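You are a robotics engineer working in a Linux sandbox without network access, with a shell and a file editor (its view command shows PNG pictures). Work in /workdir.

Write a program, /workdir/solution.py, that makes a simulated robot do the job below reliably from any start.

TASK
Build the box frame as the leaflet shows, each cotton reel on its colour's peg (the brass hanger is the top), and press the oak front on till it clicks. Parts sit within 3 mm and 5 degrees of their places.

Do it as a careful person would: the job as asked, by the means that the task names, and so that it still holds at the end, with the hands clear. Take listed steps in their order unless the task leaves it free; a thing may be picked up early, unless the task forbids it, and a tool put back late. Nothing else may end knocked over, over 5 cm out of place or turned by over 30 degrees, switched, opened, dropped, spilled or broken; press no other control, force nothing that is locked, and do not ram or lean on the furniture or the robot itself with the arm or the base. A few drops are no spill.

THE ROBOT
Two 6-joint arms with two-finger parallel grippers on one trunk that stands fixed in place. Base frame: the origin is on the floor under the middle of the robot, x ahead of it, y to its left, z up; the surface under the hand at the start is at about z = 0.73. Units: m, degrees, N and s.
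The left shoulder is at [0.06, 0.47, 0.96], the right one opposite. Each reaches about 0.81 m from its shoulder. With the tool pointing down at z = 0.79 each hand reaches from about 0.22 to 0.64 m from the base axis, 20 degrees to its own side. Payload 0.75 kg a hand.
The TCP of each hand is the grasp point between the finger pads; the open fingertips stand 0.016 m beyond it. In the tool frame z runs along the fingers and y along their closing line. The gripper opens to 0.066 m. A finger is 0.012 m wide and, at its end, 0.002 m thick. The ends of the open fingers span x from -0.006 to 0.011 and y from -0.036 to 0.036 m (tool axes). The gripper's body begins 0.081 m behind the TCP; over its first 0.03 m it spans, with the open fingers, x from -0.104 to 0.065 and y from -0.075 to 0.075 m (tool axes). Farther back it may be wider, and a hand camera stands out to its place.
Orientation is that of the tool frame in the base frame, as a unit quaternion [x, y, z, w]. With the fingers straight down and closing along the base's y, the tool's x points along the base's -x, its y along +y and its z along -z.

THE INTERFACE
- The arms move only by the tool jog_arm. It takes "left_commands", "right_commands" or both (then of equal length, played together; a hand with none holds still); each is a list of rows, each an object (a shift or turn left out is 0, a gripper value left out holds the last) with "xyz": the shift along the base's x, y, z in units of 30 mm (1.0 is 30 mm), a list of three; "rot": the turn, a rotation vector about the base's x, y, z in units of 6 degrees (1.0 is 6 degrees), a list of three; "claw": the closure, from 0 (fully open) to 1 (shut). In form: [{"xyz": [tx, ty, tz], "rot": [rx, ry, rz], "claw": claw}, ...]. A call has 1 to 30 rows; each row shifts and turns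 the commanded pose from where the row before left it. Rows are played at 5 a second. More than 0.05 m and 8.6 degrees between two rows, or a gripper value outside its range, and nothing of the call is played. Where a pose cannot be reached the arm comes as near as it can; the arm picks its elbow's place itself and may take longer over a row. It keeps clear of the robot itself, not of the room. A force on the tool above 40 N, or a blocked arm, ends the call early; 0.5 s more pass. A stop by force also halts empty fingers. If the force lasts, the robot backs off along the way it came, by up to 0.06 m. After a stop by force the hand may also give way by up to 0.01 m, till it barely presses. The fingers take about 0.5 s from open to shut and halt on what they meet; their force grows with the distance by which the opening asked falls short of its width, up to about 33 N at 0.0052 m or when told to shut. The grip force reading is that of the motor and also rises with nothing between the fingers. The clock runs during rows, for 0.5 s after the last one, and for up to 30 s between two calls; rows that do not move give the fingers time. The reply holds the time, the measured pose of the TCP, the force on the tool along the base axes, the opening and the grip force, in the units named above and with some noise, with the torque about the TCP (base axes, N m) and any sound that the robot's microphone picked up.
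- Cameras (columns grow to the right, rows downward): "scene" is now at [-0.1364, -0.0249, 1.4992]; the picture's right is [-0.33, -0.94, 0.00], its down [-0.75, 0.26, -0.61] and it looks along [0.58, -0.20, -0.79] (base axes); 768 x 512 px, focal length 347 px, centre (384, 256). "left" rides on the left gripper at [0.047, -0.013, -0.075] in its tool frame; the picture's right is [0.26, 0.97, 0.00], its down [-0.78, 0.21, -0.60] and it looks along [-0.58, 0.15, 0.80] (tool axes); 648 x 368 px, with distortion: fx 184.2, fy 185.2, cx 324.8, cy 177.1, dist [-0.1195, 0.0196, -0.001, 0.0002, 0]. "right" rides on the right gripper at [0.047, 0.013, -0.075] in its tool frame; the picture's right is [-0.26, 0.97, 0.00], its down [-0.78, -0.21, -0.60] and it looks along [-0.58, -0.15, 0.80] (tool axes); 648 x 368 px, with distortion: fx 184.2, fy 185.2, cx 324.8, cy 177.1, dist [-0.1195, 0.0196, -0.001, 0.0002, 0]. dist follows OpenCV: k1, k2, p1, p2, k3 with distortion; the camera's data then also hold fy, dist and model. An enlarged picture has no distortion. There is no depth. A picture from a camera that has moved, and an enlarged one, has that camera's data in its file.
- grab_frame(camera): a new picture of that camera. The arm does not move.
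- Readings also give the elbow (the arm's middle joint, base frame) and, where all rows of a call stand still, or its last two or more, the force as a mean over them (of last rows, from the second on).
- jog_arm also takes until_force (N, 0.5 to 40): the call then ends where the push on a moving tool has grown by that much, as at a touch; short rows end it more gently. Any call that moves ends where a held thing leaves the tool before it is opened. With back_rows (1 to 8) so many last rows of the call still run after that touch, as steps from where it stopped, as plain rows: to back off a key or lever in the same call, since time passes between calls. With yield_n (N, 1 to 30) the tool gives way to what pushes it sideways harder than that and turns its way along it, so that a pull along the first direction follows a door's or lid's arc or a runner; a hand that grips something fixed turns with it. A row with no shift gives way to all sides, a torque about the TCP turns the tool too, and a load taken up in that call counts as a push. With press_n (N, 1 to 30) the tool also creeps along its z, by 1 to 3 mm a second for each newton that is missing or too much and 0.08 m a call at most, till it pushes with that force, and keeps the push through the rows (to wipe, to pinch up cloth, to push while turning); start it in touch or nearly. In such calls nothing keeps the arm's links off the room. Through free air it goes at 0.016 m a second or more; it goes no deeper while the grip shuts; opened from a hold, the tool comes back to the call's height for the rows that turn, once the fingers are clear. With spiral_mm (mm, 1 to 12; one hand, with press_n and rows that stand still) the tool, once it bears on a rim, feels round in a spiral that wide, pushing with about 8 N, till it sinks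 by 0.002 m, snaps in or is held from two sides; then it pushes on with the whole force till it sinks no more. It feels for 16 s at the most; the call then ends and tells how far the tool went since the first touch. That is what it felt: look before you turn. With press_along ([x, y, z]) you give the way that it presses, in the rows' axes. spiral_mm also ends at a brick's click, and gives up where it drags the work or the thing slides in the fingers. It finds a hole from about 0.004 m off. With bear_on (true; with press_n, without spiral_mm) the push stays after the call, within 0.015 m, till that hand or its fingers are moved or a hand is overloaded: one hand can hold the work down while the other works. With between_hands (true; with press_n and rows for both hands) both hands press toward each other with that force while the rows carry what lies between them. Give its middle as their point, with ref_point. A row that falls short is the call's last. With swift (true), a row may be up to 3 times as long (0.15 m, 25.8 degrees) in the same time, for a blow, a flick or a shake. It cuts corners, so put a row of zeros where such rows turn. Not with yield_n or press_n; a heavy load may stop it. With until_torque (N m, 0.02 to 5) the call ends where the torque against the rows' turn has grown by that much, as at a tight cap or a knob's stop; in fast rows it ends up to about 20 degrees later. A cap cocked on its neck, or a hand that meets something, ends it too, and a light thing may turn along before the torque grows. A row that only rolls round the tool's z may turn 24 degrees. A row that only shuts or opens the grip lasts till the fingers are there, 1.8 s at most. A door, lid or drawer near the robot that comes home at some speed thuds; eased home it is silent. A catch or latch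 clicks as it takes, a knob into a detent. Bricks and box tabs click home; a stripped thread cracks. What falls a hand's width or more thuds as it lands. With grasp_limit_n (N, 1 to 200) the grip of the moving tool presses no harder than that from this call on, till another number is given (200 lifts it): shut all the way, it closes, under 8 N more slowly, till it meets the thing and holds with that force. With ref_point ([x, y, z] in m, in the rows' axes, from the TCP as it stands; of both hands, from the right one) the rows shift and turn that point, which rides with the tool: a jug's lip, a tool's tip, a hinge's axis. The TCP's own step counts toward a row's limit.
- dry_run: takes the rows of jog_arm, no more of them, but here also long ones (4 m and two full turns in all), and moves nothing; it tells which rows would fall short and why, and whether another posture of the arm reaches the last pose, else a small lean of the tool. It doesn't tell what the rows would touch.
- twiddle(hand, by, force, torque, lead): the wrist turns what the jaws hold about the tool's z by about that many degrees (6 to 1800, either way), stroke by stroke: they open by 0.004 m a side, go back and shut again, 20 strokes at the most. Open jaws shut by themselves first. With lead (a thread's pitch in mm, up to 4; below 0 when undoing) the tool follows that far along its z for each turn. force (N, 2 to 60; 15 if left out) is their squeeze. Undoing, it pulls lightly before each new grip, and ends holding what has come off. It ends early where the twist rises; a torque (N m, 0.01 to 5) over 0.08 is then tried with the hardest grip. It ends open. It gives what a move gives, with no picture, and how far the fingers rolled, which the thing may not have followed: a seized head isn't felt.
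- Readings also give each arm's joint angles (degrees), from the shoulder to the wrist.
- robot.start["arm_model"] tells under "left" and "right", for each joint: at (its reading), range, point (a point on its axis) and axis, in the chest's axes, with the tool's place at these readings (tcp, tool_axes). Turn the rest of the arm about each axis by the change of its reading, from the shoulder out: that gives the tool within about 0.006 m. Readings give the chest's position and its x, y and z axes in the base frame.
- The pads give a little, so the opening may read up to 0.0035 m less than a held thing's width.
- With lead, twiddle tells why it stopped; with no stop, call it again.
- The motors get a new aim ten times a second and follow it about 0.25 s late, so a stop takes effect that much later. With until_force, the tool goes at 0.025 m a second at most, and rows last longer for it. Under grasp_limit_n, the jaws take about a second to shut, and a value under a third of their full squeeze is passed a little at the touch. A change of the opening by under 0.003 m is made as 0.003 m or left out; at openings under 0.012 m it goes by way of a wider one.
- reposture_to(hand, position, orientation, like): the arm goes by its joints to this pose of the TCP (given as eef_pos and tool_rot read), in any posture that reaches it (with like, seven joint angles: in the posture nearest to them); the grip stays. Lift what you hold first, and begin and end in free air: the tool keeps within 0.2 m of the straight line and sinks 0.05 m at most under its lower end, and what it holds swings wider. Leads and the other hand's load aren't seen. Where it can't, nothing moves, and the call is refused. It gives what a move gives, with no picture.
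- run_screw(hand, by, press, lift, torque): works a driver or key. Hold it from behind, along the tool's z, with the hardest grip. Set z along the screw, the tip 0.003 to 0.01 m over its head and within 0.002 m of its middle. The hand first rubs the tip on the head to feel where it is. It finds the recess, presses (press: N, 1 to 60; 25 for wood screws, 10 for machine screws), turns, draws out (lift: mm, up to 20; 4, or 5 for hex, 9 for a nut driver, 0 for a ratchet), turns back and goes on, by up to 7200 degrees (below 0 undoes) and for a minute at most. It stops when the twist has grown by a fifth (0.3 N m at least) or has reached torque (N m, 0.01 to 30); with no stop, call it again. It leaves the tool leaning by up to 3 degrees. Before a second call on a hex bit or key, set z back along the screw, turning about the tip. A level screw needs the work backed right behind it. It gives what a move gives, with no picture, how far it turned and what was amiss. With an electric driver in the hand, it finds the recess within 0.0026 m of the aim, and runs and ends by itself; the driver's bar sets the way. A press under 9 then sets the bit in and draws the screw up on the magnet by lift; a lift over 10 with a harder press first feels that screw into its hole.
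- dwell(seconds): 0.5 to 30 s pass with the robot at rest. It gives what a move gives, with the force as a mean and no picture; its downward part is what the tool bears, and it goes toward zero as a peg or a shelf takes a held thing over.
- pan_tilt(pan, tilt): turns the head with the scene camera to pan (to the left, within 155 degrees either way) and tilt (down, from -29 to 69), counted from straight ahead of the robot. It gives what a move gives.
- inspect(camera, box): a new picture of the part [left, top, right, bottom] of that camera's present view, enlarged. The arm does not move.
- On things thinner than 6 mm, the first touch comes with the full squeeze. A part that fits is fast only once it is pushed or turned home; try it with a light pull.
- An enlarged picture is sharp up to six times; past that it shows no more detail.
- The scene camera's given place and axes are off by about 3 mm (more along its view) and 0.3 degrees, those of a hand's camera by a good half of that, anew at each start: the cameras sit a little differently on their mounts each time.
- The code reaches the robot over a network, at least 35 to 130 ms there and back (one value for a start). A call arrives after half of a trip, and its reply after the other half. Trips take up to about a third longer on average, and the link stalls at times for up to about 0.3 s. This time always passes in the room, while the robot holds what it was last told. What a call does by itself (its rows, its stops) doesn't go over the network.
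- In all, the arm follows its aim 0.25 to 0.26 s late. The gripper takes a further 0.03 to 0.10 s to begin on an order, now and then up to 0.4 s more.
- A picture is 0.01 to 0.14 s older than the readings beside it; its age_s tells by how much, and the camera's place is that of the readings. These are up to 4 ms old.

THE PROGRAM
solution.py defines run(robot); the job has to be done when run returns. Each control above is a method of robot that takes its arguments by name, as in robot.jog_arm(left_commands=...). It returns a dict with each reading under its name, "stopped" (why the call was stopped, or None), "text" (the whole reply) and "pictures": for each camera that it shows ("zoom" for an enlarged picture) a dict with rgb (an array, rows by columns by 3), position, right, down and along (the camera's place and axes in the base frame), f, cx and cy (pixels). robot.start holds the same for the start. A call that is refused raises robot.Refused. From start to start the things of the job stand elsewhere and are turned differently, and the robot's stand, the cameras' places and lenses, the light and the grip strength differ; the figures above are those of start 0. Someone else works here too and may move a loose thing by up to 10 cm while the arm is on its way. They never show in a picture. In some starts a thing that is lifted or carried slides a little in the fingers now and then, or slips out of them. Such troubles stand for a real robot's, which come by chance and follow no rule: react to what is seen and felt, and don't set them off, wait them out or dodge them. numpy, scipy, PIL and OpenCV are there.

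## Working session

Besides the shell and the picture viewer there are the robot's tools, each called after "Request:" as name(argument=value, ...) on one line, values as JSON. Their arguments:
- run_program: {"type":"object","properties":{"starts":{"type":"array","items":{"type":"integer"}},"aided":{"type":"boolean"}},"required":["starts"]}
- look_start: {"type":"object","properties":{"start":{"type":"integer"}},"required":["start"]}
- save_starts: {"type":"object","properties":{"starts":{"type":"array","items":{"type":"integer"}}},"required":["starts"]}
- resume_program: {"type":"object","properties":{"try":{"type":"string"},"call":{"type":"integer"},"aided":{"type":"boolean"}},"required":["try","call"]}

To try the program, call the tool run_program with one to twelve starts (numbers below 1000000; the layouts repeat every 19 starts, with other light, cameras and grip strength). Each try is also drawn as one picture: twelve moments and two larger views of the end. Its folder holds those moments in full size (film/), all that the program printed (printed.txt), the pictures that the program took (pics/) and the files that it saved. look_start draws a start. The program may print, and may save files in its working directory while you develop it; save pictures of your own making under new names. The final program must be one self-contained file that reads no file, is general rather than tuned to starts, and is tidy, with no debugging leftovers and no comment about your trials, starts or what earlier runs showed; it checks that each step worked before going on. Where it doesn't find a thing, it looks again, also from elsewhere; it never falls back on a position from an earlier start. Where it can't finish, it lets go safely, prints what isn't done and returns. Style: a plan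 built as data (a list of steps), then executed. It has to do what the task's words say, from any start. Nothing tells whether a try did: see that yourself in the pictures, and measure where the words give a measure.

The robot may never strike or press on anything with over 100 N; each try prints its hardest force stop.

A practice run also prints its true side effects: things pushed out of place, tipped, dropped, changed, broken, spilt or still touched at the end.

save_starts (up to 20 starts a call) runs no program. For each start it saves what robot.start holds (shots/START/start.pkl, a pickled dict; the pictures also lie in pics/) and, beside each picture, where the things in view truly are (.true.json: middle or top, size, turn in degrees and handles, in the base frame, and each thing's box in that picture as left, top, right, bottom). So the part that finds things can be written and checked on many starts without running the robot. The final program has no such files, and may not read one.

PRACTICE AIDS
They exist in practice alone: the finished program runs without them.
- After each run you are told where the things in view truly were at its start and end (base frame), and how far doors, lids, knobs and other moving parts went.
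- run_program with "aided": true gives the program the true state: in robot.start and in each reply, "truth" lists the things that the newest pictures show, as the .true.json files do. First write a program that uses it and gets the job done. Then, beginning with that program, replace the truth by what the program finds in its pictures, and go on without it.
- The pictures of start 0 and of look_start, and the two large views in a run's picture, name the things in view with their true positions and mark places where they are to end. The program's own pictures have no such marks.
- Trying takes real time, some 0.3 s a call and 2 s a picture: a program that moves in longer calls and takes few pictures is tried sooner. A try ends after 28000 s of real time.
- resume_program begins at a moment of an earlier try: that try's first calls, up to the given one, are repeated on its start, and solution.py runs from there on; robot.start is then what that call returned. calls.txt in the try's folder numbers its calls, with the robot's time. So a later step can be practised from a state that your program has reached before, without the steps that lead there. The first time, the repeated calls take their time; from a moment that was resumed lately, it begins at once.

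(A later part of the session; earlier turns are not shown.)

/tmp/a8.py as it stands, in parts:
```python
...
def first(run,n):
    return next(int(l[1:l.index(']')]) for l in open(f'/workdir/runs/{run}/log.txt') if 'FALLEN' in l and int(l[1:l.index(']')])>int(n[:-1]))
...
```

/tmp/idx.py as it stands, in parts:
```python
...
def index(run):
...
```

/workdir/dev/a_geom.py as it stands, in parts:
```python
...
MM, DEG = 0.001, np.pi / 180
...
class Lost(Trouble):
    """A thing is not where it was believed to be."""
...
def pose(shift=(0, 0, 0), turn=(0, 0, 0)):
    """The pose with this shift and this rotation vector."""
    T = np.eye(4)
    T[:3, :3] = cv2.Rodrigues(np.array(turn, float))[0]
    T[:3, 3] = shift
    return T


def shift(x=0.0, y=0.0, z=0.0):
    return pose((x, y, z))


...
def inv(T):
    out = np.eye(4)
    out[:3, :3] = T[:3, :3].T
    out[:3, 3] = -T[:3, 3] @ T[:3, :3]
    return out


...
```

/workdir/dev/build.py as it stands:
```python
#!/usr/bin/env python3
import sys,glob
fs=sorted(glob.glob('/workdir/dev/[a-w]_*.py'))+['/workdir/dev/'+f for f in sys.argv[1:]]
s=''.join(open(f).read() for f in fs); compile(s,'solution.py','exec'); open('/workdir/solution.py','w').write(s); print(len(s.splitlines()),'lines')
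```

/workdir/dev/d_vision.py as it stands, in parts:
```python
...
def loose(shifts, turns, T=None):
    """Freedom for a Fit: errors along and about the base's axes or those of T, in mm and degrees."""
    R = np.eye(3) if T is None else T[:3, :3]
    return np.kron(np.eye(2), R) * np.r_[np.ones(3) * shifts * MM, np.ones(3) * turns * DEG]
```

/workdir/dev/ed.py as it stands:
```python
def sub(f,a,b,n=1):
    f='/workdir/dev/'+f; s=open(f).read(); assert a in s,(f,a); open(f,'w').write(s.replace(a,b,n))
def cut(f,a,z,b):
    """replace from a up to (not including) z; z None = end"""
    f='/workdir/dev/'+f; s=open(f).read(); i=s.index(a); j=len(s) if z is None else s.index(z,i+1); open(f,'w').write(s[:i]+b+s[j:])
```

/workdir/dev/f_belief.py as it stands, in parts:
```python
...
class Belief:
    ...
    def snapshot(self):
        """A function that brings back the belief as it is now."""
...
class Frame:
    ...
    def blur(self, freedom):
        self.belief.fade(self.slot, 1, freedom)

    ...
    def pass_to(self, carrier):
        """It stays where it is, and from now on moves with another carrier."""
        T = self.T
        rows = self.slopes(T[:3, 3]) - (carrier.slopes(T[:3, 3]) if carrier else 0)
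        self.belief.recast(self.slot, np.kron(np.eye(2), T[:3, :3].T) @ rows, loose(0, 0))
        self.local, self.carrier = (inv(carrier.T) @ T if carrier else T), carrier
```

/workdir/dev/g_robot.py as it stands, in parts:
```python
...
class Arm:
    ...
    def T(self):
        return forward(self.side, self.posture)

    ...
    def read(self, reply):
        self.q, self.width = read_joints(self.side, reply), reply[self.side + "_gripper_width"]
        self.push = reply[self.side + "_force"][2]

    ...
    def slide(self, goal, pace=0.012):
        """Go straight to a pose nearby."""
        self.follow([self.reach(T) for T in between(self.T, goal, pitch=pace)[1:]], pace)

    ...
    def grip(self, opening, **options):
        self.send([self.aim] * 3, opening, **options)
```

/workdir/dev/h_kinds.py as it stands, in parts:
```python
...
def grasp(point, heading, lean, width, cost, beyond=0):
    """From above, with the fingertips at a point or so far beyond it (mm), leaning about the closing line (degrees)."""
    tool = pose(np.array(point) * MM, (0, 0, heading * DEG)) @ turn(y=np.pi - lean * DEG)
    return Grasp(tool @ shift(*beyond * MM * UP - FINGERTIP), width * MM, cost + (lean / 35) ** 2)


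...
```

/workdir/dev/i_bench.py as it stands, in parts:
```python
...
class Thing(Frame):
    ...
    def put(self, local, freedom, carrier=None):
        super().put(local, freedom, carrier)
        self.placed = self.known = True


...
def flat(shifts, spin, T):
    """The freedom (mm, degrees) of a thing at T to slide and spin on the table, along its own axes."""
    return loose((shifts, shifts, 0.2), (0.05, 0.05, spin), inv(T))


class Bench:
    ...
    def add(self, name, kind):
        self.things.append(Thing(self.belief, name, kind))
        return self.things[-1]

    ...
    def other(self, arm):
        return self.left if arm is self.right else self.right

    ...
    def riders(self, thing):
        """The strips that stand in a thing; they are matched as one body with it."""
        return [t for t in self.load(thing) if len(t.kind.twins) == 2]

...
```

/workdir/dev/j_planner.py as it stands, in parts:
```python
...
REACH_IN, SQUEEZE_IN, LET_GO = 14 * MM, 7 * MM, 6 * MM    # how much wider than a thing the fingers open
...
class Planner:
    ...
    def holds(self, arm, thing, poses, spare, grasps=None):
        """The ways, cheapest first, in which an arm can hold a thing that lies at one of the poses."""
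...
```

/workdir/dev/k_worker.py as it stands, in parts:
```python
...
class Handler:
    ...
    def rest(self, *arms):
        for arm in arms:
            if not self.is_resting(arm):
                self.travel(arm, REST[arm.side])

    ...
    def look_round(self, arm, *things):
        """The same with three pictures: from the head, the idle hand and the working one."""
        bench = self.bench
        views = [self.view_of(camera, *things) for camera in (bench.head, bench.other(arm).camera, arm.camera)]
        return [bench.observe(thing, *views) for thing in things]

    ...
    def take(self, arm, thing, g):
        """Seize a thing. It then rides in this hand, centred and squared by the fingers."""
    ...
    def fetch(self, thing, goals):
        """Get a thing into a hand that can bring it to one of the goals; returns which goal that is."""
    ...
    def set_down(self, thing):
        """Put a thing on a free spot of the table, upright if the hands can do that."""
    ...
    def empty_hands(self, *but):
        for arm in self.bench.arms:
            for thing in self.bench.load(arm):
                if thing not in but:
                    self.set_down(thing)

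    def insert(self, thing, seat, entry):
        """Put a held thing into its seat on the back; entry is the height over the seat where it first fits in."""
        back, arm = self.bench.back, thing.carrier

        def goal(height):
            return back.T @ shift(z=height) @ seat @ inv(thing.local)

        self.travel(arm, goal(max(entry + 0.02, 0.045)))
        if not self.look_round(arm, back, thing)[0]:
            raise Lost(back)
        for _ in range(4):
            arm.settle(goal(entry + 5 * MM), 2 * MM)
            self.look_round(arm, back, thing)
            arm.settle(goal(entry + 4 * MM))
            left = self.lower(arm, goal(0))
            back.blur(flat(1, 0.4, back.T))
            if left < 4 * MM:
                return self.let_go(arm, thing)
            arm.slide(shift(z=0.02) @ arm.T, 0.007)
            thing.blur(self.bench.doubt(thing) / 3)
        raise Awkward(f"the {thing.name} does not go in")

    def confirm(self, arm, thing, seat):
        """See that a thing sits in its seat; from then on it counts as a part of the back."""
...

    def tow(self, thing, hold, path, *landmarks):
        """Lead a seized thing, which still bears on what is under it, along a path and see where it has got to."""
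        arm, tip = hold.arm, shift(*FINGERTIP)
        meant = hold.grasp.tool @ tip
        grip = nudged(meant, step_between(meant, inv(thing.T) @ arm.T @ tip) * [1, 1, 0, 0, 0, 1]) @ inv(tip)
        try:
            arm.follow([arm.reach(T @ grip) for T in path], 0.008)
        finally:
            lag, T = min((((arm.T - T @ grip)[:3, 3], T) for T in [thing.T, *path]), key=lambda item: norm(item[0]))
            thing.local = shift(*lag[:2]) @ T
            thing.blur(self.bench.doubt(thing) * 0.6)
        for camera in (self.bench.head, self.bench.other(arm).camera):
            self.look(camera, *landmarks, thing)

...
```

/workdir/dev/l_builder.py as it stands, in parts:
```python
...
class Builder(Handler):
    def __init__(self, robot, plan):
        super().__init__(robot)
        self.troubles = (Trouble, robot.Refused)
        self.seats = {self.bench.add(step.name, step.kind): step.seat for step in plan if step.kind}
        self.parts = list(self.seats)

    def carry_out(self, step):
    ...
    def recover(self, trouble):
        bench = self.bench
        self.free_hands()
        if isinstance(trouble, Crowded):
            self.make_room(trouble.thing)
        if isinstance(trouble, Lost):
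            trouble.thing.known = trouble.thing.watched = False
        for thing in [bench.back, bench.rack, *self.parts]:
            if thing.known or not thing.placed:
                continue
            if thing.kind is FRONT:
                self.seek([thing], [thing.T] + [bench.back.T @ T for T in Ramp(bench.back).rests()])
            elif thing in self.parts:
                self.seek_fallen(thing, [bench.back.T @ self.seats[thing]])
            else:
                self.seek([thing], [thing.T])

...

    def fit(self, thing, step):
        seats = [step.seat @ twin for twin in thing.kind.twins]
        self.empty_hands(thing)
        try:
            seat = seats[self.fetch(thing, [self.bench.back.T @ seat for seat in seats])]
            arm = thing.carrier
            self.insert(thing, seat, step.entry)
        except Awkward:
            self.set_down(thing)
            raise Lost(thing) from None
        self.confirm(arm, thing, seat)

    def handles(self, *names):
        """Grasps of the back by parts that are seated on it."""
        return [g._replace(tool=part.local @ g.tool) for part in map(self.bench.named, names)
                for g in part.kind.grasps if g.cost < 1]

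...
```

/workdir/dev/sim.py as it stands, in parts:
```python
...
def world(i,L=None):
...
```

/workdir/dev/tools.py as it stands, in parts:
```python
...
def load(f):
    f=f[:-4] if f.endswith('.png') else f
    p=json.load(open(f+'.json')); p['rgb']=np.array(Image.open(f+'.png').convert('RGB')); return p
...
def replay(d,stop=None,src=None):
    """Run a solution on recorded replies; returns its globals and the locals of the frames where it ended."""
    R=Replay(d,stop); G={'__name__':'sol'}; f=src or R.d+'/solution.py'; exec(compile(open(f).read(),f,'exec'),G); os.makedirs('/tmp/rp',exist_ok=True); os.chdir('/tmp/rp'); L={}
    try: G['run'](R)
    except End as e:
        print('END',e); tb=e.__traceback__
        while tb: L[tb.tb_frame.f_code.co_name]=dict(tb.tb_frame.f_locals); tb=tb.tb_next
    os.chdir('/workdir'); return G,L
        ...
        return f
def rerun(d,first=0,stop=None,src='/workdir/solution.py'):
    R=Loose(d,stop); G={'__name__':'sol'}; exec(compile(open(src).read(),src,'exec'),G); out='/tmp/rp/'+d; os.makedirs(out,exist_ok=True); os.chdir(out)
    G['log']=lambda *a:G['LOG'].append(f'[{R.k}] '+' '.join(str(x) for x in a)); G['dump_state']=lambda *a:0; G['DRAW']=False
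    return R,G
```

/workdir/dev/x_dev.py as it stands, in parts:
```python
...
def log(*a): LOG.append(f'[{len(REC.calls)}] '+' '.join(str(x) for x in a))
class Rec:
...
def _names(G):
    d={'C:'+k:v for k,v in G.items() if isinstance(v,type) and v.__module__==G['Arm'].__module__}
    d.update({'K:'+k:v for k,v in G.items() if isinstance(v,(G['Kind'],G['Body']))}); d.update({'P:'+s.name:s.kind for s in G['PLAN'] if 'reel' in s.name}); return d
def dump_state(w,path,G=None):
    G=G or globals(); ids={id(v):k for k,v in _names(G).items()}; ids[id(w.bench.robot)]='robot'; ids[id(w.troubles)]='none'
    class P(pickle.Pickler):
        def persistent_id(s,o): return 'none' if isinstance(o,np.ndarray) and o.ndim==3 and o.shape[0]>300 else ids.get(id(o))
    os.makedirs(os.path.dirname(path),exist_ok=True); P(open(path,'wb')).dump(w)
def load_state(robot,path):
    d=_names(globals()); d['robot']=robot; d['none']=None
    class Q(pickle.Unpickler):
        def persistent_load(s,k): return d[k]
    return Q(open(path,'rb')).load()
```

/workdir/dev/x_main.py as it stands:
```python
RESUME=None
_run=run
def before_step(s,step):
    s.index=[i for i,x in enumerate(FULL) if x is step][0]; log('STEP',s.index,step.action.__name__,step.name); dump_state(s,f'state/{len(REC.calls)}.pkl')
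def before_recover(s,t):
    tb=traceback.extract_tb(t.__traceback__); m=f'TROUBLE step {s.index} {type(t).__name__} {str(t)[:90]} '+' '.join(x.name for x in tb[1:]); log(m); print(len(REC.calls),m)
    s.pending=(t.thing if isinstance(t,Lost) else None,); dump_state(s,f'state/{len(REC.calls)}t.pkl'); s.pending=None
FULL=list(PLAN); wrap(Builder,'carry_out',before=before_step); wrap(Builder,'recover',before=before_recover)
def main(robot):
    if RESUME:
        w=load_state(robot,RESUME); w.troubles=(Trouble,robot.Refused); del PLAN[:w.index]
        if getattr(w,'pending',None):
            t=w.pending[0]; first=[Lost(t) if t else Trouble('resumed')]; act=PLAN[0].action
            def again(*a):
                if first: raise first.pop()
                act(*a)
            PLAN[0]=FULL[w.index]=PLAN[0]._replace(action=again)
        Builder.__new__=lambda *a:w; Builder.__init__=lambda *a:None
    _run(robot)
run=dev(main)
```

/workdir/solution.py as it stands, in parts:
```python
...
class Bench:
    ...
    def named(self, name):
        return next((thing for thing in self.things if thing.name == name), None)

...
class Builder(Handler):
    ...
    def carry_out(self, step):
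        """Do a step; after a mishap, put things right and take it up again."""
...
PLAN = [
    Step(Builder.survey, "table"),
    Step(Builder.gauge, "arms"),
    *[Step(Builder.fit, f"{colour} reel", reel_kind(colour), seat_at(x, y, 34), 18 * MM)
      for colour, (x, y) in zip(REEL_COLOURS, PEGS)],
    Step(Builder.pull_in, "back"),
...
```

```bash
cd /workdir && python - <<'E'
exec(open('/workdir/dev/ed.py').read())
sub('k_worker.py','''            arm.slide(shift(z=0.02) @ arm.T, 0.007)
            thing.blur''','''            arm.slide(shift(z=max(entry - left, 0) + 0.02) @ arm.T, 0.007)
            thing.blur''')
sub('k_worker.py','''    def tow(self''','''    def audit(self):
        """See that no strip has come out of the back."""
        bench = self.bench
        strips, undo = bench.riders(bench.back), bench.belief.snapshot()
        things = [bench.back, *strips] if strips else []
        sights = self.look_round(bench.right, *things) if strips else []
        undo()
        for thing, seen in zip(things, sights):
            if seen is False:
                raise Lost(thing)

    def tow(self''')
sub('l_builder.py','''        self.seats = {self.bench.add(step.name, step.kind): step.seat for step in plan if step.kind}
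        self.parts = list(self.seats)
''','''        self.steps = {self.bench.add(step.name, step.kind): step for step in plan if step.kind}
        self.parts = list(self.steps)
''')
sub('l_builder.py','self.seats[thing]]','self.steps[thing].seat]')
cut('l_builder.py','    def fit(self','    def handles','''    def mount(self, thing, step):
        """Put a part into its seat; what belongs over it is taken out first."""
        back, seats = self.bench.back, [step.seat @ twin for twin in thing.kind.twins]
        self.empty_hands(thing)
        for later in self.parts[:self.parts.index(thing):-1]:
            if later.carrier is back and later.kind is not thing.kind and not thing.is_reel:
                self.set_down(later)
        try:
            seat = seats[self.fetch(thing, [back.T @ seat for seat in seats])]
            arm = thing.carrier
            self.insert(thing, seat, step.entry)
        except Awkward:
            self.set_down(thing)
            self.audit()
            raise Lost(thing) from None
        self.confirm(arm, thing, seat)
        self.audit()

    def fit(self, thing, _):
        """Mount a part, and before it any earlier one that has come out of its seat."""
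        for part in self.parts[:self.parts.index(thing) + 1]:
            if part.carrier is not self.bench.back:
                self.mount(part, self.steps[part])

''')
E
cat dev/x_drop.py dev/x_inject.py; cat /tmp/t.py; cat dev/sim.py
```

```text
# practice only: let parts fall on purpose
DROP={'rows':None}
_send=Arm.send
def let_fall(arm):
    DROP['rows']=None; t=W.bench.load(arm)[0]; log('DROP',t.name,lie(t.T)); print(len(REC.calls),'DROP',t.name)
    _send(arm,[arm.aim]*6,arm.width+.008); raise Trouble('the held thing left the tool')
def send(s,aims,opening=None,**k):
    if DROP['rows'] is not None and opening is None and W.bench.load(s):
        if len(aims)>=DROP['rows']: _send(s,aims[:max(1,DROP['rows'])]); let_fall(s)
        DROP['rows']-=len(aims)
    _send(s,aims,opening,**k)
Arm.send=send
wrap(Handler,'lower',before=lambda s,arm,g:DROP['rows'] is not None and let_fall(arm))
def seed(robot): return np.random.default_rng(int(robot.start['pictures']['scene']['rgb'].sum())+SALT)
SALT=0
# practice only: drops at random steps, then the normal recovery
TODO=None
def arm_drop(s,step):
    global W,TODO,RNG
    W=s; i=[k for k,x in enumerate(FULL) if x is step][0]
    if TODO is None:
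        RNG=seed(REC); TODO=[] if RESUME else [int(RNG.integers(12,16)),int(RNG.integers(16,20))]
    DROP['rows']=int(RNG.integers(4,10)) if i in TODO else None
wrap(Builder,'carry_out',before=arm_drop)
SALT=3
TOWS={'n':None}
def tow_drop(s,t,h,path,*a):
    if t.kind is FRONT and a:
        if TOWS['n'] is None: TOWS['n']=-1 if RESUME else int(RNG.integers(3,15))
        TOWS['n']-=1
        if TOWS['n']==0:
            log('DROP front'); print(len(REC.calls),'DROP front'); _send(h.arm,[h.arm.aim]*6,h.arm.width+.02); raise Trouble('the held thing left the tool')
wrap(Handler,'tow',before=tow_drop)
exec(open('/workdir/dev/sim.py').read())
lead=lambda q,l:0*q
QUICK=os.environ.get('Q')
for i in map(int,sys.argv[1:]):
    w,b,parts=world(i); t0=time.time(); w.rest(*b.arms); slow=[]
    try:
        for s in PLAN[1:]:
            t1=time.time()
            if QUICK and s.action is Builder.fit: b.named(s.name).put(s.seat,loose(1,1),b.back); continue
            if s.action is Builder.press: b.clicked=True
            w.carry_out(s)
            if time.time()-t1>5: slow.append((s.action.__name__,s.name,round(time.time()-t1)))
    except Trouble as e: print('TROUBLE',s.action.__name__,s.name,e)
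    print(i,len(REC.calls),round(REC.r.t),round(time.time()-t0),slow); 
    if len(sys.argv)<3 or QUICK: print('\n'.join(l for l in LOG if 'PLAN' in l or 'HAUL' in l))
# kinematic dry run of the logic, no pictures
exec(open('/workdir/dev/tools.py').read()); exec(open('/workdir/dev/x_dev.py').read())
class Kin:
    Refused=Exception
    def __init__(s,i):
        s.start=pickle.load(open(f'/workdir/shots/{i}/start.pkl','rb')); s.T={h:forward(h,read_joints(h,s.start)) for h in SHOULDER}; s.w={h:0.066 for h in SHOULDER}; s.held=0; s.t=0
    def rep(s):
        r=dict(stopped=None,text='',pictures={},t=s.t)
        for h,T in s.T.items():
            q=inverse(h,T); assert q is not None,'reach'
            r.update({h+'_eef_pos':T[:3,3],h+'_tool_rot':Rotation.from_matrix(T[:3,:3]).as_quat(),h+'_joint angles':np.insert(q/DEG*JOINT_SIGN[h],2,0),h+'_gripper_width':s.w[h],h+'_force':[0,0,0]})
        return r
    def jog_arm(s,**kw):
        for h in SHOULDER:
            rows=kw.get(h+'_commands',[]); assert len(rows)<=30; s.t+=len(rows)*.2+.35
            for row in rows:
                d=np.r_[np.array(row['xyz'])*.03,np.array(row['rot'])*6*DEG]; assert norm(d[:3])<.05 and norm(d[3:])<8.6*DEG,d*U
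                s.T[h]=nudged(s.T[h],d)
                if 'claw' in row: s.w[h]=0.066*(1-row['claw']) or s.held
        return s.rep()
def layout(i):
    f=f'/workdir/dev/layouts/{i}.pkl'
    if not os.path.exists(f):
        os.makedirs(os.path.dirname(f),exist_ok=True); R=Kin(i); b=Bench(R); p=R.start['pictures']['scene']; tr=truth(i)
        out={'back':truth_box(tr[0]),'rack':truth_rack(tr)}; out.update({t['name'].replace('cotton ',''):shift(*t['centre']) for t in tr[9:]})
        ch=[Chart(p,None,[0.47,y,TABLE]) for y in (-.48,-.12)]; b.find_wall(ch[0]); out['wall']=b.wall.T; taken=[(BACK.hull,out['back']),(RACK.hull,out['rack'])]
        for n,K,cs in (('oak front',FRONT,ch),('leaflet',LEAFLET,[Chart(p,None,[0.85,y,TABLE]) for y in (-.3,.06)]),('black reel',reel_kind('black'),ch),('white reel',reel_kind('white'),ch)):
            c=[x for c in cs for x in c.candidates(K.pattern or K.body,K.rests,taken,2) if 'reel' not in n or x[1][0,3]<.5 and x[1][1,3]<-.25]; out[n]=max(c,key=lambda x:x[0])[1]
        pickle.dump(out,open(f,'wb'))
    return pickle.load(open(f,'rb'))
def world(i,L=None):
    global REC
    R=Kin(i); REC=Rec(R); w=Builder(REC,PLAN); b=w.bench; L=L or layout(i); LOG.clear(); parts=w.parts; w.troubles=()
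    if i in (1,10,16): L['leaflet']=shift({1:.75,10:.7,16:.66}[i],-.1,TABLE)
    if i==7: L['wall']=shift(0,-.7,TABLE)
    for t,y in zip(parts[9:17],RACK_SLOTS): t.put(shift(0,y*MM,6*MM+t.kind.body.high[2]),loose(1,1),b.rack)
    for t in b.things:
        if t.name in L: t.put(L[t.name],loose(1,1))
    b.brink=min(p.T[0,3] for p in parts[:9]); w.look=w.look_round=lambda cam,*ts,**k:[True]*len(ts); w.glance=lambda *a:0; co=w.seize
    def seize(arm,t,g): R.held=g.width; co(arm,t,g)
    w.seize=seize
    return w,b,parts
```

```bash
cd /workdir && python - <<'E'
exec(open('/workdir/dev/ed.py').read())
cut('k_worker.py','    def audit(self','    def tow(self','''    def audit(self):
        """See that no strip has come out of the back."""
        bench = self.bench
        things, undo = [bench.back, *bench.riders(bench.back)], bench.belief.snapshot()
        seen = self.look_round(bench.right, *things) if things[1:] else []
        undo()
        if False in seen:
            raise Lost(things[seen.index(False)])

''')
E
cat > dev/x_knock.py <<'E'
# practice only: upset a seated lining behind the program's back
KN={}
def knock(s,step):
    i=[k for k,x in enumerate(FULL) if x is step][0]; b=s.bench
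    if not KN: KN['i']=-1 if RESUME else 16+int(REC.start['pictures']['scene']['rgb'].sum())%3
    if i!=KN['i']: return
    t=max(s.parts[9:11] if i==18 else s.parts[11:13],key=lambda p:p.T[0,3]+(p.T[1,3] if i==18 else 0)); seat=t.local; out=np.sign(seat[:3,1]@seat[:3,3])
    log('KNOCK',t.name); print(len(REC.calls),'KNOCK',i,t.name)
    h=min([h for a in b.arms for h in s.planner.holds(a,t,[t.T],REACH_IN)[:1]],key=lambda h:h.cost+h.grasp.cost)
    s.rest(b.other(h.arm)); s.take(h.arm,t,h.grasp)
    go=lambda y,z,r:h.arm.slide(b.back.T@seat@pose((0,out*y*MM,z*MM),(-out*r*DEG,0,0))@inv(t.local),.004)
    if i==17: go(3,5,10); go(9,10,20)
    else: go(0,14,0); go(9,13,15)
    t.pass_to(None); h.arm.grip(.04); h.arm.slide(shift(z=.06)@h.arm.T); t.put(seat,loose(.4,.3),b.back); b.back.blur(flat(3,1,b.back.T)); s.rest(h.arm)
    dump_state(s,f'state/{len(REC.calls)}k.pkl')
_co=Builder.carry_out
def co(s,step): knock(s,step); _co(s,step)
Builder.carry_out=co
E
python /tmp/t.py 3 | tail -3 | cut -c1-200; python dev/build.py x_dev.py x_main.py x_knock.py
```

```text
[259] PLAN right short divider left c0.0 tip[45.  0.  4.] lean30 cam180 | None | left c2.4 tip[45.  0.  4.] lean30 cam180
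[276] HAUL oak front right c0.0 tip[110.    0.   46.5] lean-0 cam90 11 [-155.2  -79.7    0.1   -0.    -0.    -9.4]
[288] HAUL back right c0.2 tip[32.5  0.  34. ] lean-10 cam-90 7 [  10.  -112.6    0.     0.     0.     0. ]
2229 lines
```

Request:
run_program(starts=[20,22,27,31,34,46], aided=true)

```text
start 20: the program ran to its end; ended at 0 s after 0 calls; force stops 0; side effects: none; picture: runs/041_start20/film.png
truly, at the start (base frame, m): box frame back middle [0.447, -0.05, 0.749], turned -89.0 degrees; long lining strip middle [0.582, 0.135, 0.757], turned -12.0 degrees; long lining strip middle [0.59, 0.17, 0.757], turned -12.0 degrees; short lining strip middle [0.597, 0.205, 0.757], turned -12.0 degrees; short lining strip middle [0.605, 0.24, 0.757], turned -12.0 degrees; long divider middle [0.612, 0.275, 0.752], turned -12.0 degrees; long divider middle [0.62, 0.31, 0.752], turned -12.0 degrees; short divider middle [0.628, 0.346, 0.752], turned -12.0 degrees; short divider middle [0.635, 0.381, 0.752], turned -12.0 degrees; red cotton reel middle [0.394, -0.506, 0.744], turned -55.0 degrees; orange cotton reel middle [0.404, -0.385, 0.744], turned -86.0 degrees; yellow cotton reel middle [0.489, -0.228, 0.744], turned -99.0 degrees; green cotton reel middle [0.413, -0.446, 0.744], turned -94.0 degrees; blue cotton reel middle [0.37, -0.215, 0.744], turned -85.0 degrees; purple cotton reel middle [0.409, -0.262, 0.744], turned 156.0 degrees; pink cotton reel middle [0.358, -0.261, 0.744], turned -102.0 degrees
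truly, at the end (base frame, m): box frame back middle [0.447, -0.05, 0.749], turned -89.0 degrees; long lining strip middle [0.582, 0.135, 0.757], turned -12.0 degrees; long lining strip middle [0.59, 0.17, 0.757], turned -12.0 degrees; short lining strip middle [0.597, 0.205, 0.757], turned -12.0 degrees; short lining strip middle [0.605, 0.24, 0.757], turned -12.0 degrees; long divider middle [0.612, 0.275, 0.752], turned -12.0 degrees; long divider middle [0.62, 0.31, 0.752], turned -12.0 degrees; short divider middle [0.628, 0.346, 0.752], turned -12.0 degrees; short divider middle [0.635, 0.381, 0.752], turned -12.0 degrees; red cotton reel middle [0.394, -0.506, 0.744], turned -55.0 degrees; orange cotton reel middle [0.404, -0.385, 0.744], turned -86.0 degrees; yellow cotton reel middle [0.489, -0.228, 0.744], turned -99.0 degrees; green cotton reel middle [0.413, -0.446, 0.744], turned -94.0 degrees; blue cotton reel middle [0.37, -0.215, 0.744], turned -85.0 degrees; purple cotton reel middle [0.409, -0.262, 0.744], turned 156.0 degrees; pink cotton reel middle [0.358, -0.261, 0.744], turned -102.0 degrees
EXC PicklingError Can't pickle <function Builder.fit at 0x7f72b8ac7a60>: import of module '<run_path>' failed main:2210 run:2096 co:2228 g:2156 before_step:2195 dump_state:2186
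calls 0 real 0 cpu 1

start 22: the program ran to its end; ended at 0 s after 0 calls; force stops 0; side effects: none; picture: runs/041_start22/film.png
truly, at the start (base frame, m): box frame back middle [0.524, -0.053, 0.749], turned -90.0 degrees; long lining strip middle [0.497, 0.144, 0.757], turned 20.0 degrees; long lining strip middle [0.485, 0.178, 0.757], turned 20.0 degrees; short lining strip middle [0.473, 0.211, 0.757], turned 20.0 degrees; short lining strip middle [0.461, 0.245, 0.757], turned 20.0 degrees; long divider middle [0.449, 0.279, 0.752], turned 20.0 degrees; long divider middle [0.436, 0.313, 0.752], turned 20.0 degrees; short divider middle [0.424, 0.347, 0.752], turned 20.0 degrees; short divider middle [0.412, 0.381, 0.752], turned 20.0 degrees; red cotton reel middle [0.337, -0.507, 0.744], turned -113.0 degrees; orange cotton reel middle [0.408, -0.385, 0.744], turned -90.0 degrees; yellow cotton reel middle [0.331, -0.307, 0.744], turned -78.0 degrees; green cotton reel middle [0.4, -0.435, 0.744], turned -81.0 degrees; blue cotton reel middle [0.358, -0.161, 0.744], turned -144.0 degrees; purple cotton reel middle [0.401, -0.281, 0.744], turned -66.0 degrees; pink cotton reel middle [0.364, -0.368, 0.744], turned -89.0 degrees
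truly, at the end (base frame, m): box frame back middle [0.524, -0.053, 0.749], turned -90.0 degrees; long lining strip middle [0.497, 0.144, 0.757], turned 20.0 degrees; long lining strip middle [0.485, 0.178, 0.757], turned 20.0 degrees; short lining strip middle [0.473, 0.211, 0.757], turned 20.0 degrees; short lining strip middle [0.461, 0.245, 0.757], turned 20.0 degrees; long divider middle [0.449, 0.279, 0.752], turned 20.0 degrees; long divider middle [0.436, 0.313, 0.752], turned 20.0 degrees; short divider middle [0.424, 0.347, 0.752], turned 20.0 degrees; short divider middle [0.412, 0.381, 0.752], turned 20.0 degrees; red cotton reel middle [0.337, -0.507, 0.744], turned -113.0 degrees; orange cotton reel middle [0.408, -0.385, 0.744], turned -90.0 degrees; yellow cotton reel middle [0.331, -0.307, 0.744], turned -78.0 degrees; green cotton reel middle [0.4, -0.435, 0.744], turned -81.0 degrees; blue cotton reel middle [0.358, -0.161, 0.744], turned -144.0 degrees; purple cotton reel middle [0.401, -0.281, 0.744], turned -66.0 degrees; pink cotton reel middle [0.364, -0.368, 0.744], turned -89.0 degrees
EXC PicklingError Can't pickle <function Builder.fit at 0x7f4e8461ba60>: import of module '<run_path>' failed main:2210 run:2096 co:2228 g:2156 before_step:2195 dump_state:2186
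calls 0 real 0 cpu 1

start 27: the program ran to its end; ended at 0 s after 0 calls; force stops 0; side effects: none; picture: runs/041_start27/film.png
truly, at the start (base frame, m): box frame back middle [0.492, -0.109, 0.749], turned -173.0 degrees; long lining strip middle [0.429, 0.105, 0.757], turned 16.0 degrees; long lining strip middle [0.419, 0.139, 0.757], turned 16.0 degrees; short lining strip middle [0.409, 0.174, 0.757], turned 16.0 degrees; short lining strip middle [0.399, 0.209, 0.757], turned 16.0 degrees; long divider middle [0.389, 0.243, 0.752], turned 16.0 degrees; long divider middle [0.379, 0.278, 0.752], turned 16.0 degrees; short divider middle [0.369, 0.312, 0.752], turned 16.0 degrees; short divider middle [0.359, 0.347, 0.752], turned 16.0 degrees; red cotton reel middle [0.354, -0.549, 0.744], turned 50.0 degrees; orange cotton reel middle [0.358, -0.424, 0.744], turned 165.0 degrees; yellow cotton reel middle [0.28, -0.35, 0.744], turned -95.0 degrees; green cotton reel middle [0.288, -0.518, 0.744], turned -112.0 degrees; blue cotton reel middle [0.299, -0.231, 0.744], turned -121.0 degrees; purple cotton reel middle [0.341, -0.285, 0.744], turned -77.0 degrees; pink cotton reel middle [0.304, -0.398, 0.744], turned -80.0 degrees
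truly, at the end (base frame, m): box frame back middle [0.492, -0.109, 0.749], turned -173.0 degrees; long lining strip middle [0.429, 0.105, 0.757], turned 16.0 degrees; long lining strip middle [0.419, 0.139, 0.757], turned 16.0 degrees; short lining strip middle [0.409, 0.174, 0.757], turned 16.0 degrees; short lining strip middle [0.399, 0.209, 0.757], turned 16.0 degrees; long divider middle [0.389, 0.243, 0.752], turned 16.0 degrees; long divider middle [0.379, 0.278, 0.752], turned 16.0 degrees; short divider middle [0.369, 0.312, 0.752], turned 16.0 degrees; short divider middle [0.359, 0.347, 0.752], turned 16.0 degrees; red cotton reel middle [0.354, -0.549, 0.744], turned 50.0 degrees; orange cotton reel middle [0.358, -0.424, 0.744], turned 165.0 degrees; yellow cotton reel middle [0.28, -0.35, 0.744], turned -95.0 degrees; green cotton reel middle [0.288, -0.518, 0.744], turned -112.0 degrees; blue cotton reel middle [0.299, -0.231, 0.744], turned -121.0 degrees; purple cotton reel middle [0.341, -0.285, 0.744], turned -77.0 degrees; pink cotton reel middle [0.304, -0.398, 0.744], turned -80.0 degrees
EXC PicklingError Can't pickle <function Builder.fit at 0x7fb014baba60>: import of module '<run_path>' failed main:2210 run:2096 co:2228 g:2156 before_step:2195 dump_state:2186
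calls 0 real 0 cpu 1

start 31: the program ran to its end; ended at 0 s after 0 calls; force stops 0; side effects: none; picture: runs/041_start31/film.png
truly, at the start (base frame, m): box frame back middle [0.482, -0.075, 0.749], turned -172.0 degrees; long lining strip middle [0.514, 0.12, 0.757], turned -10.0 degrees; long lining strip middle [0.52, 0.155, 0.757], turned -10.0 degrees; short lining strip middle [0.526, 0.191, 0.757], turned -10.0 degrees; short lining strip middle [0.532, 0.226, 0.757], turned -10.0 degrees; long divider middle [0.538, 0.262, 0.752], turned -10.0 degrees; long divider middle [0.545, 0.297, 0.752], turned -10.0 degrees; short divider middle [0.551, 0.333, 0.752], turned -10.0 degrees; short divider middle [0.557, 0.368, 0.752], turned -10.0 degrees; red cotton reel middle [0.334, -0.512, 0.744], turned -99.0 degrees; orange cotton reel middle [0.398, -0.39, 0.744], turned -76.0 degrees; yellow cotton reel middle [0.337, -0.296, 0.744], turned -86.0 degrees; green cotton reel middle [0.379, -0.474, 0.744], turned -93.0 degrees; blue cotton reel middle [0.363, -0.242, 0.744], turned -93.0 degrees; purple cotton reel middle [0.416, -0.249, 0.744], turned -90.0 degrees; pink cotton reel middle [0.342, -0.352, 0.744], turned -88.0 degrees
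truly, at the end (base frame, m): box frame back middle [0.482, -0.075, 0.749], turned -172.0 degrees; long lining strip middle [0.514, 0.12, 0.757], turned -10.0 degrees; long lining strip middle [0.52, 0.155, 0.757], turned -10.0 degrees; short lining strip middle [0.526, 0.191, 0.757], turned -10.0 degrees; short lining strip middle [0.532, 0.226, 0.757], turned -10.0 degrees; long divider middle [0.538, 0.262, 0.752], turned -10.0 degrees; long divider middle [0.545, 0.297, 0.752], turned -10.0 degrees; short divider middle [0.551, 0.333, 0.752], turned -10.0 degrees; short divider middle [0.557, 0.368, 0.752], turned -10.0 degrees; red cotton reel middle [0.334, -0.512, 0.744], turned -99.0 degrees; orange cotton reel middle [0.398, -0.39, 0.744], turned -76.0 degrees; yellow cotton reel middle [0.337, -0.296, 0.744], turned -86.0 degrees; green cotton reel middle [0.379, -0.474, 0.744], turned -93.0 degrees; blue cotton reel middle [0.363, -0.242, 0.744], turned -93.0 degrees; purple cotton reel middle [0.416, -0.249, 0.744], turned -90.0 degrees; pink cotton reel middle [0.342, -0.352, 0.744], turned -88.0 degrees
EXC PicklingError Can't pickle <function Builder.fit at 0x7f0f4bec7a60>: import of module '<run_path>' failed main:2210 run:2096 co:2228 g:2156 before_step:2195 dump_state:2186
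calls 0 real 0 cpu 1

start 34: the program ran to its end; ended at 0 s after 0 calls; force stops 0; side effects: none; picture: runs/041_start34/film.png
truly, at the start (base frame, m): box frame back middle [0.445, -0.079, 0.749], turned -94.0 degrees; long lining strip middle [0.327, 0.118, 0.757], turned -6.0 degrees; long lining strip middle [0.331, 0.154, 0.757], turned -6.0 degrees; short lining strip middle [0.334, 0.189, 0.757], turned -6.0 degrees; short lining strip middle [0.338, 0.225, 0.757], turned -6.0 degrees; long divider middle [0.341, 0.261, 0.752], turned -6.0 degrees; long divider middle [0.345, 0.297, 0.752], turned -6.0 degrees; short divider middle [0.349, 0.333, 0.752], turned -6.0 degrees; short divider middle [0.352, 0.368, 0.752], turned -6.0 degrees; red cotton reel middle [0.256, -0.462, 0.744], turned -82.0 degrees; orange cotton reel middle [0.311, -0.377, 0.744], turned -90.0 degrees; yellow cotton reel middle [0.241, -0.287, 0.744], turned -96.0 degrees; green cotton reel middle [0.301, -0.42, 0.744], turned -84.0 degrees; blue cotton reel middle [0.242, -0.172, 0.744], turned -83.0 degrees; purple cotton reel middle [0.294, -0.253, 0.744], turned -78.0 degrees; pink cotton reel middle [0.262, -0.367, 0.744], turned -96.0 degrees
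truly, at the end (base frame, m): box frame back middle [0.445, -0.079, 0.749], turned -94.0 degrees; long lining strip middle [0.327, 0.118, 0.757], turned -6.0 degrees; long lining strip middle [0.331, 0.154, 0.757], turned -6.0 degrees; short lining strip middle [0.334, 0.189, 0.757], turned -6.0 degrees; short lining strip middle [0.338, 0.225, 0.757], turned -6.0 degrees; long divider middle [0.341, 0.261, 0.752], turned -6.0 degrees; long divider middle [0.345, 0.297, 0.752], turned -6.0 degrees; short divider middle [0.349, 0.333, 0.752], turned -6.0 degrees; short divider middle [0.352, 0.368, 0.752], turned -6.0 degrees; red cotton reel middle [0.256, -0.462, 0.744], turned -82.0 degrees; orange cotton reel middle [0.311, -0.377, 0.744], turned -90.0 degrees; yellow cotton reel middle [0.241, -0.287, 0.744], turned -96.0 degrees; green cotton reel middle [0.301, -0.42, 0.744], turned -84.0 degrees; blue cotton reel middle [0.242, -0.172, 0.744], turned -83.0 degrees; purple cotton reel middle [0.294, -0.253, 0.744], turned -78.0 degrees; pink cotton reel middle [0.262, -0.367, 0.744], turned -96.0 degrees
EXC PicklingError Can't pickle <function Builder.fit at 0x7fd9cc017a60>: import of module '<run_path>' failed main:2210 run:2096 co:2228 g:2156 before_step:2195 dump_state:2186
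calls 0 real 0 cpu 1

start 46: the program ran to its end; ended at 0 s after 0 calls; force stops 0; side effects: none; picture: runs/041_start46/film.png
truly, at the start (base frame, m): box frame back middle [0.492, -0.109, 0.749], turned -173.0 degrees; long lining strip middle [0.429, 0.105, 0.757], turned 16.0 degrees; long lining strip middle [0.419, 0.139, 0.757], turned 16.0 degrees; short lining strip middle [0.409, 0.174, 0.757], turned 16.0 degrees; short lining strip middle [0.399, 0.209, 0.757], turned 16.0 degrees; long divider middle [0.389, 0.243, 0.752], turned 16.0 degrees; long divider middle [0.379, 0.278, 0.752], turned 16.0 degrees; short divider middle [0.369, 0.312, 0.752], turned 16.0 degrees; short divider middle [0.359, 0.347, 0.752], turned 16.0 degrees; red cotton reel middle [0.354, -0.549, 0.744], turned 50.0 degrees; orange cotton reel middle [0.358, -0.424, 0.744], turned 165.0 degrees; yellow cotton reel middle [0.28, -0.35, 0.744], turned -95.0 degrees; green cotton reel middle [0.288, -0.518, 0.744], turned -112.0 degrees; blue cotton reel middle [0.299, -0.231, 0.744], turned -121.0 degrees; purple cotton reel middle [0.341, -0.285, 0.744], turned -77.0 degrees; pink cotton reel middle [0.304, -0.398, 0.744], turned -80.0 degrees
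truly, at the end (base frame, m): box frame back middle [0.492, -0.109, 0.749], turned -173.0 degrees; long lining strip middle [0.429, 0.105, 0.757], turned 16.0 degrees; long lining strip middle [0.419, 0.139, 0.757], turned 16.0 degrees; short lining strip middle [0.409, 0.174, 0.757], turned 16.0 degrees; short lining strip middle [0.399, 0.209, 0.757], turned 16.0 degrees; long divider middle [0.389, 0.243, 0.752], turned 16.0 degrees; long divider middle [0.379, 0.278, 0.752], turned 16.0 degrees; short divider middle [0.369, 0.312, 0.752], turned 16.0 degrees; short divider middle [0.359, 0.347, 0.752], turned 16.0 degrees; red cotton reel middle [0.354, -0.549, 0.744], turned 50.0 degrees; orange cotton reel middle [0.358, -0.424, 0.744], turned 165.0 degrees; yellow cotton reel middle [0.28, -0.35, 0.744], turned -95.0 degrees; green cotton reel middle [0.288, -0.518, 0.744], turned -112.0 degrees; blue cotton reel middle [0.299, -0.231, 0.744], turned -121.0 degrees; purple cotton reel middle [0.341, -0.285, 0.744], turned -77.0 degrees; pink cotton reel middle [0.304, -0.398, 0.744], turned -80.0 degrees
EXC PicklingError Can't pickle <function Builder.fit at 0x7f67ccc1ba60>: import of module '<run_path>' failed main:2210 run:2096 co:2228 g:2156 before_step:2195 dump_state:2186
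calls 0 real 0 cpu 1
```

```bash
cd /workdir && python - <<'E'
exec(open('/workdir/dev/ed.py').read())
sub('x_dev.py',"if 'reel' in s.name}); return d","if 'reel' in s.name}); d.update({'S:'+s.name:s for s in G.get('FULL',G['PLAN']) if s.kind}); return d")
sub('x_dev.py',"s.kind for s in G['PLAN'] if 'reel'","s.kind for s in G.get('FULL',G['PLAN']) if 'reel'")
sub('x_dev.py',"    return Q(open(path,'rb')).load()","""    w=Q(open(path,'rb')).load()
    if not hasattr(w,'steps'): w.steps={w.bench.named(s.name):s for s in PLAN if s.kind}
    return w""")
E
python dev/build.py x_dev.py x_main.py x_knock.py; cat > /tmp/smoke.py <<'E'
exec(open('/workdir/dev/sim.py').read())
lead=lambda q,l:0*q
os.makedirs('/tmp/rp',exist_ok=True); os.chdir('/tmp/rp')
for f in sys.argv[1:]: exec(open('/workdir/dev/'+f).read())
for i in (3,):
    w,b,parts=world(i); w.rest(*b.arms); dump_state=lambda *a:0
    for k,s in enumerate(PLAN[:20]):
        if k<16 and s.kind: b.named(s.name).put(s.seat,loose(1,1),b.back)
        elif k: w.carry_out(s)
print('ok')
E
python /tmp/smoke.py x_main.py x_knock.py; python - <<'E'
exec(open('/workdir/dev/tools.py').read())
replay('040_start126',4,'/workdir/solution.py')
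E
```

```text
2231 lines
34 KNOCK 17 left lining
ok
calls 4 real 0 cpu 2
END call 5 inspect
```

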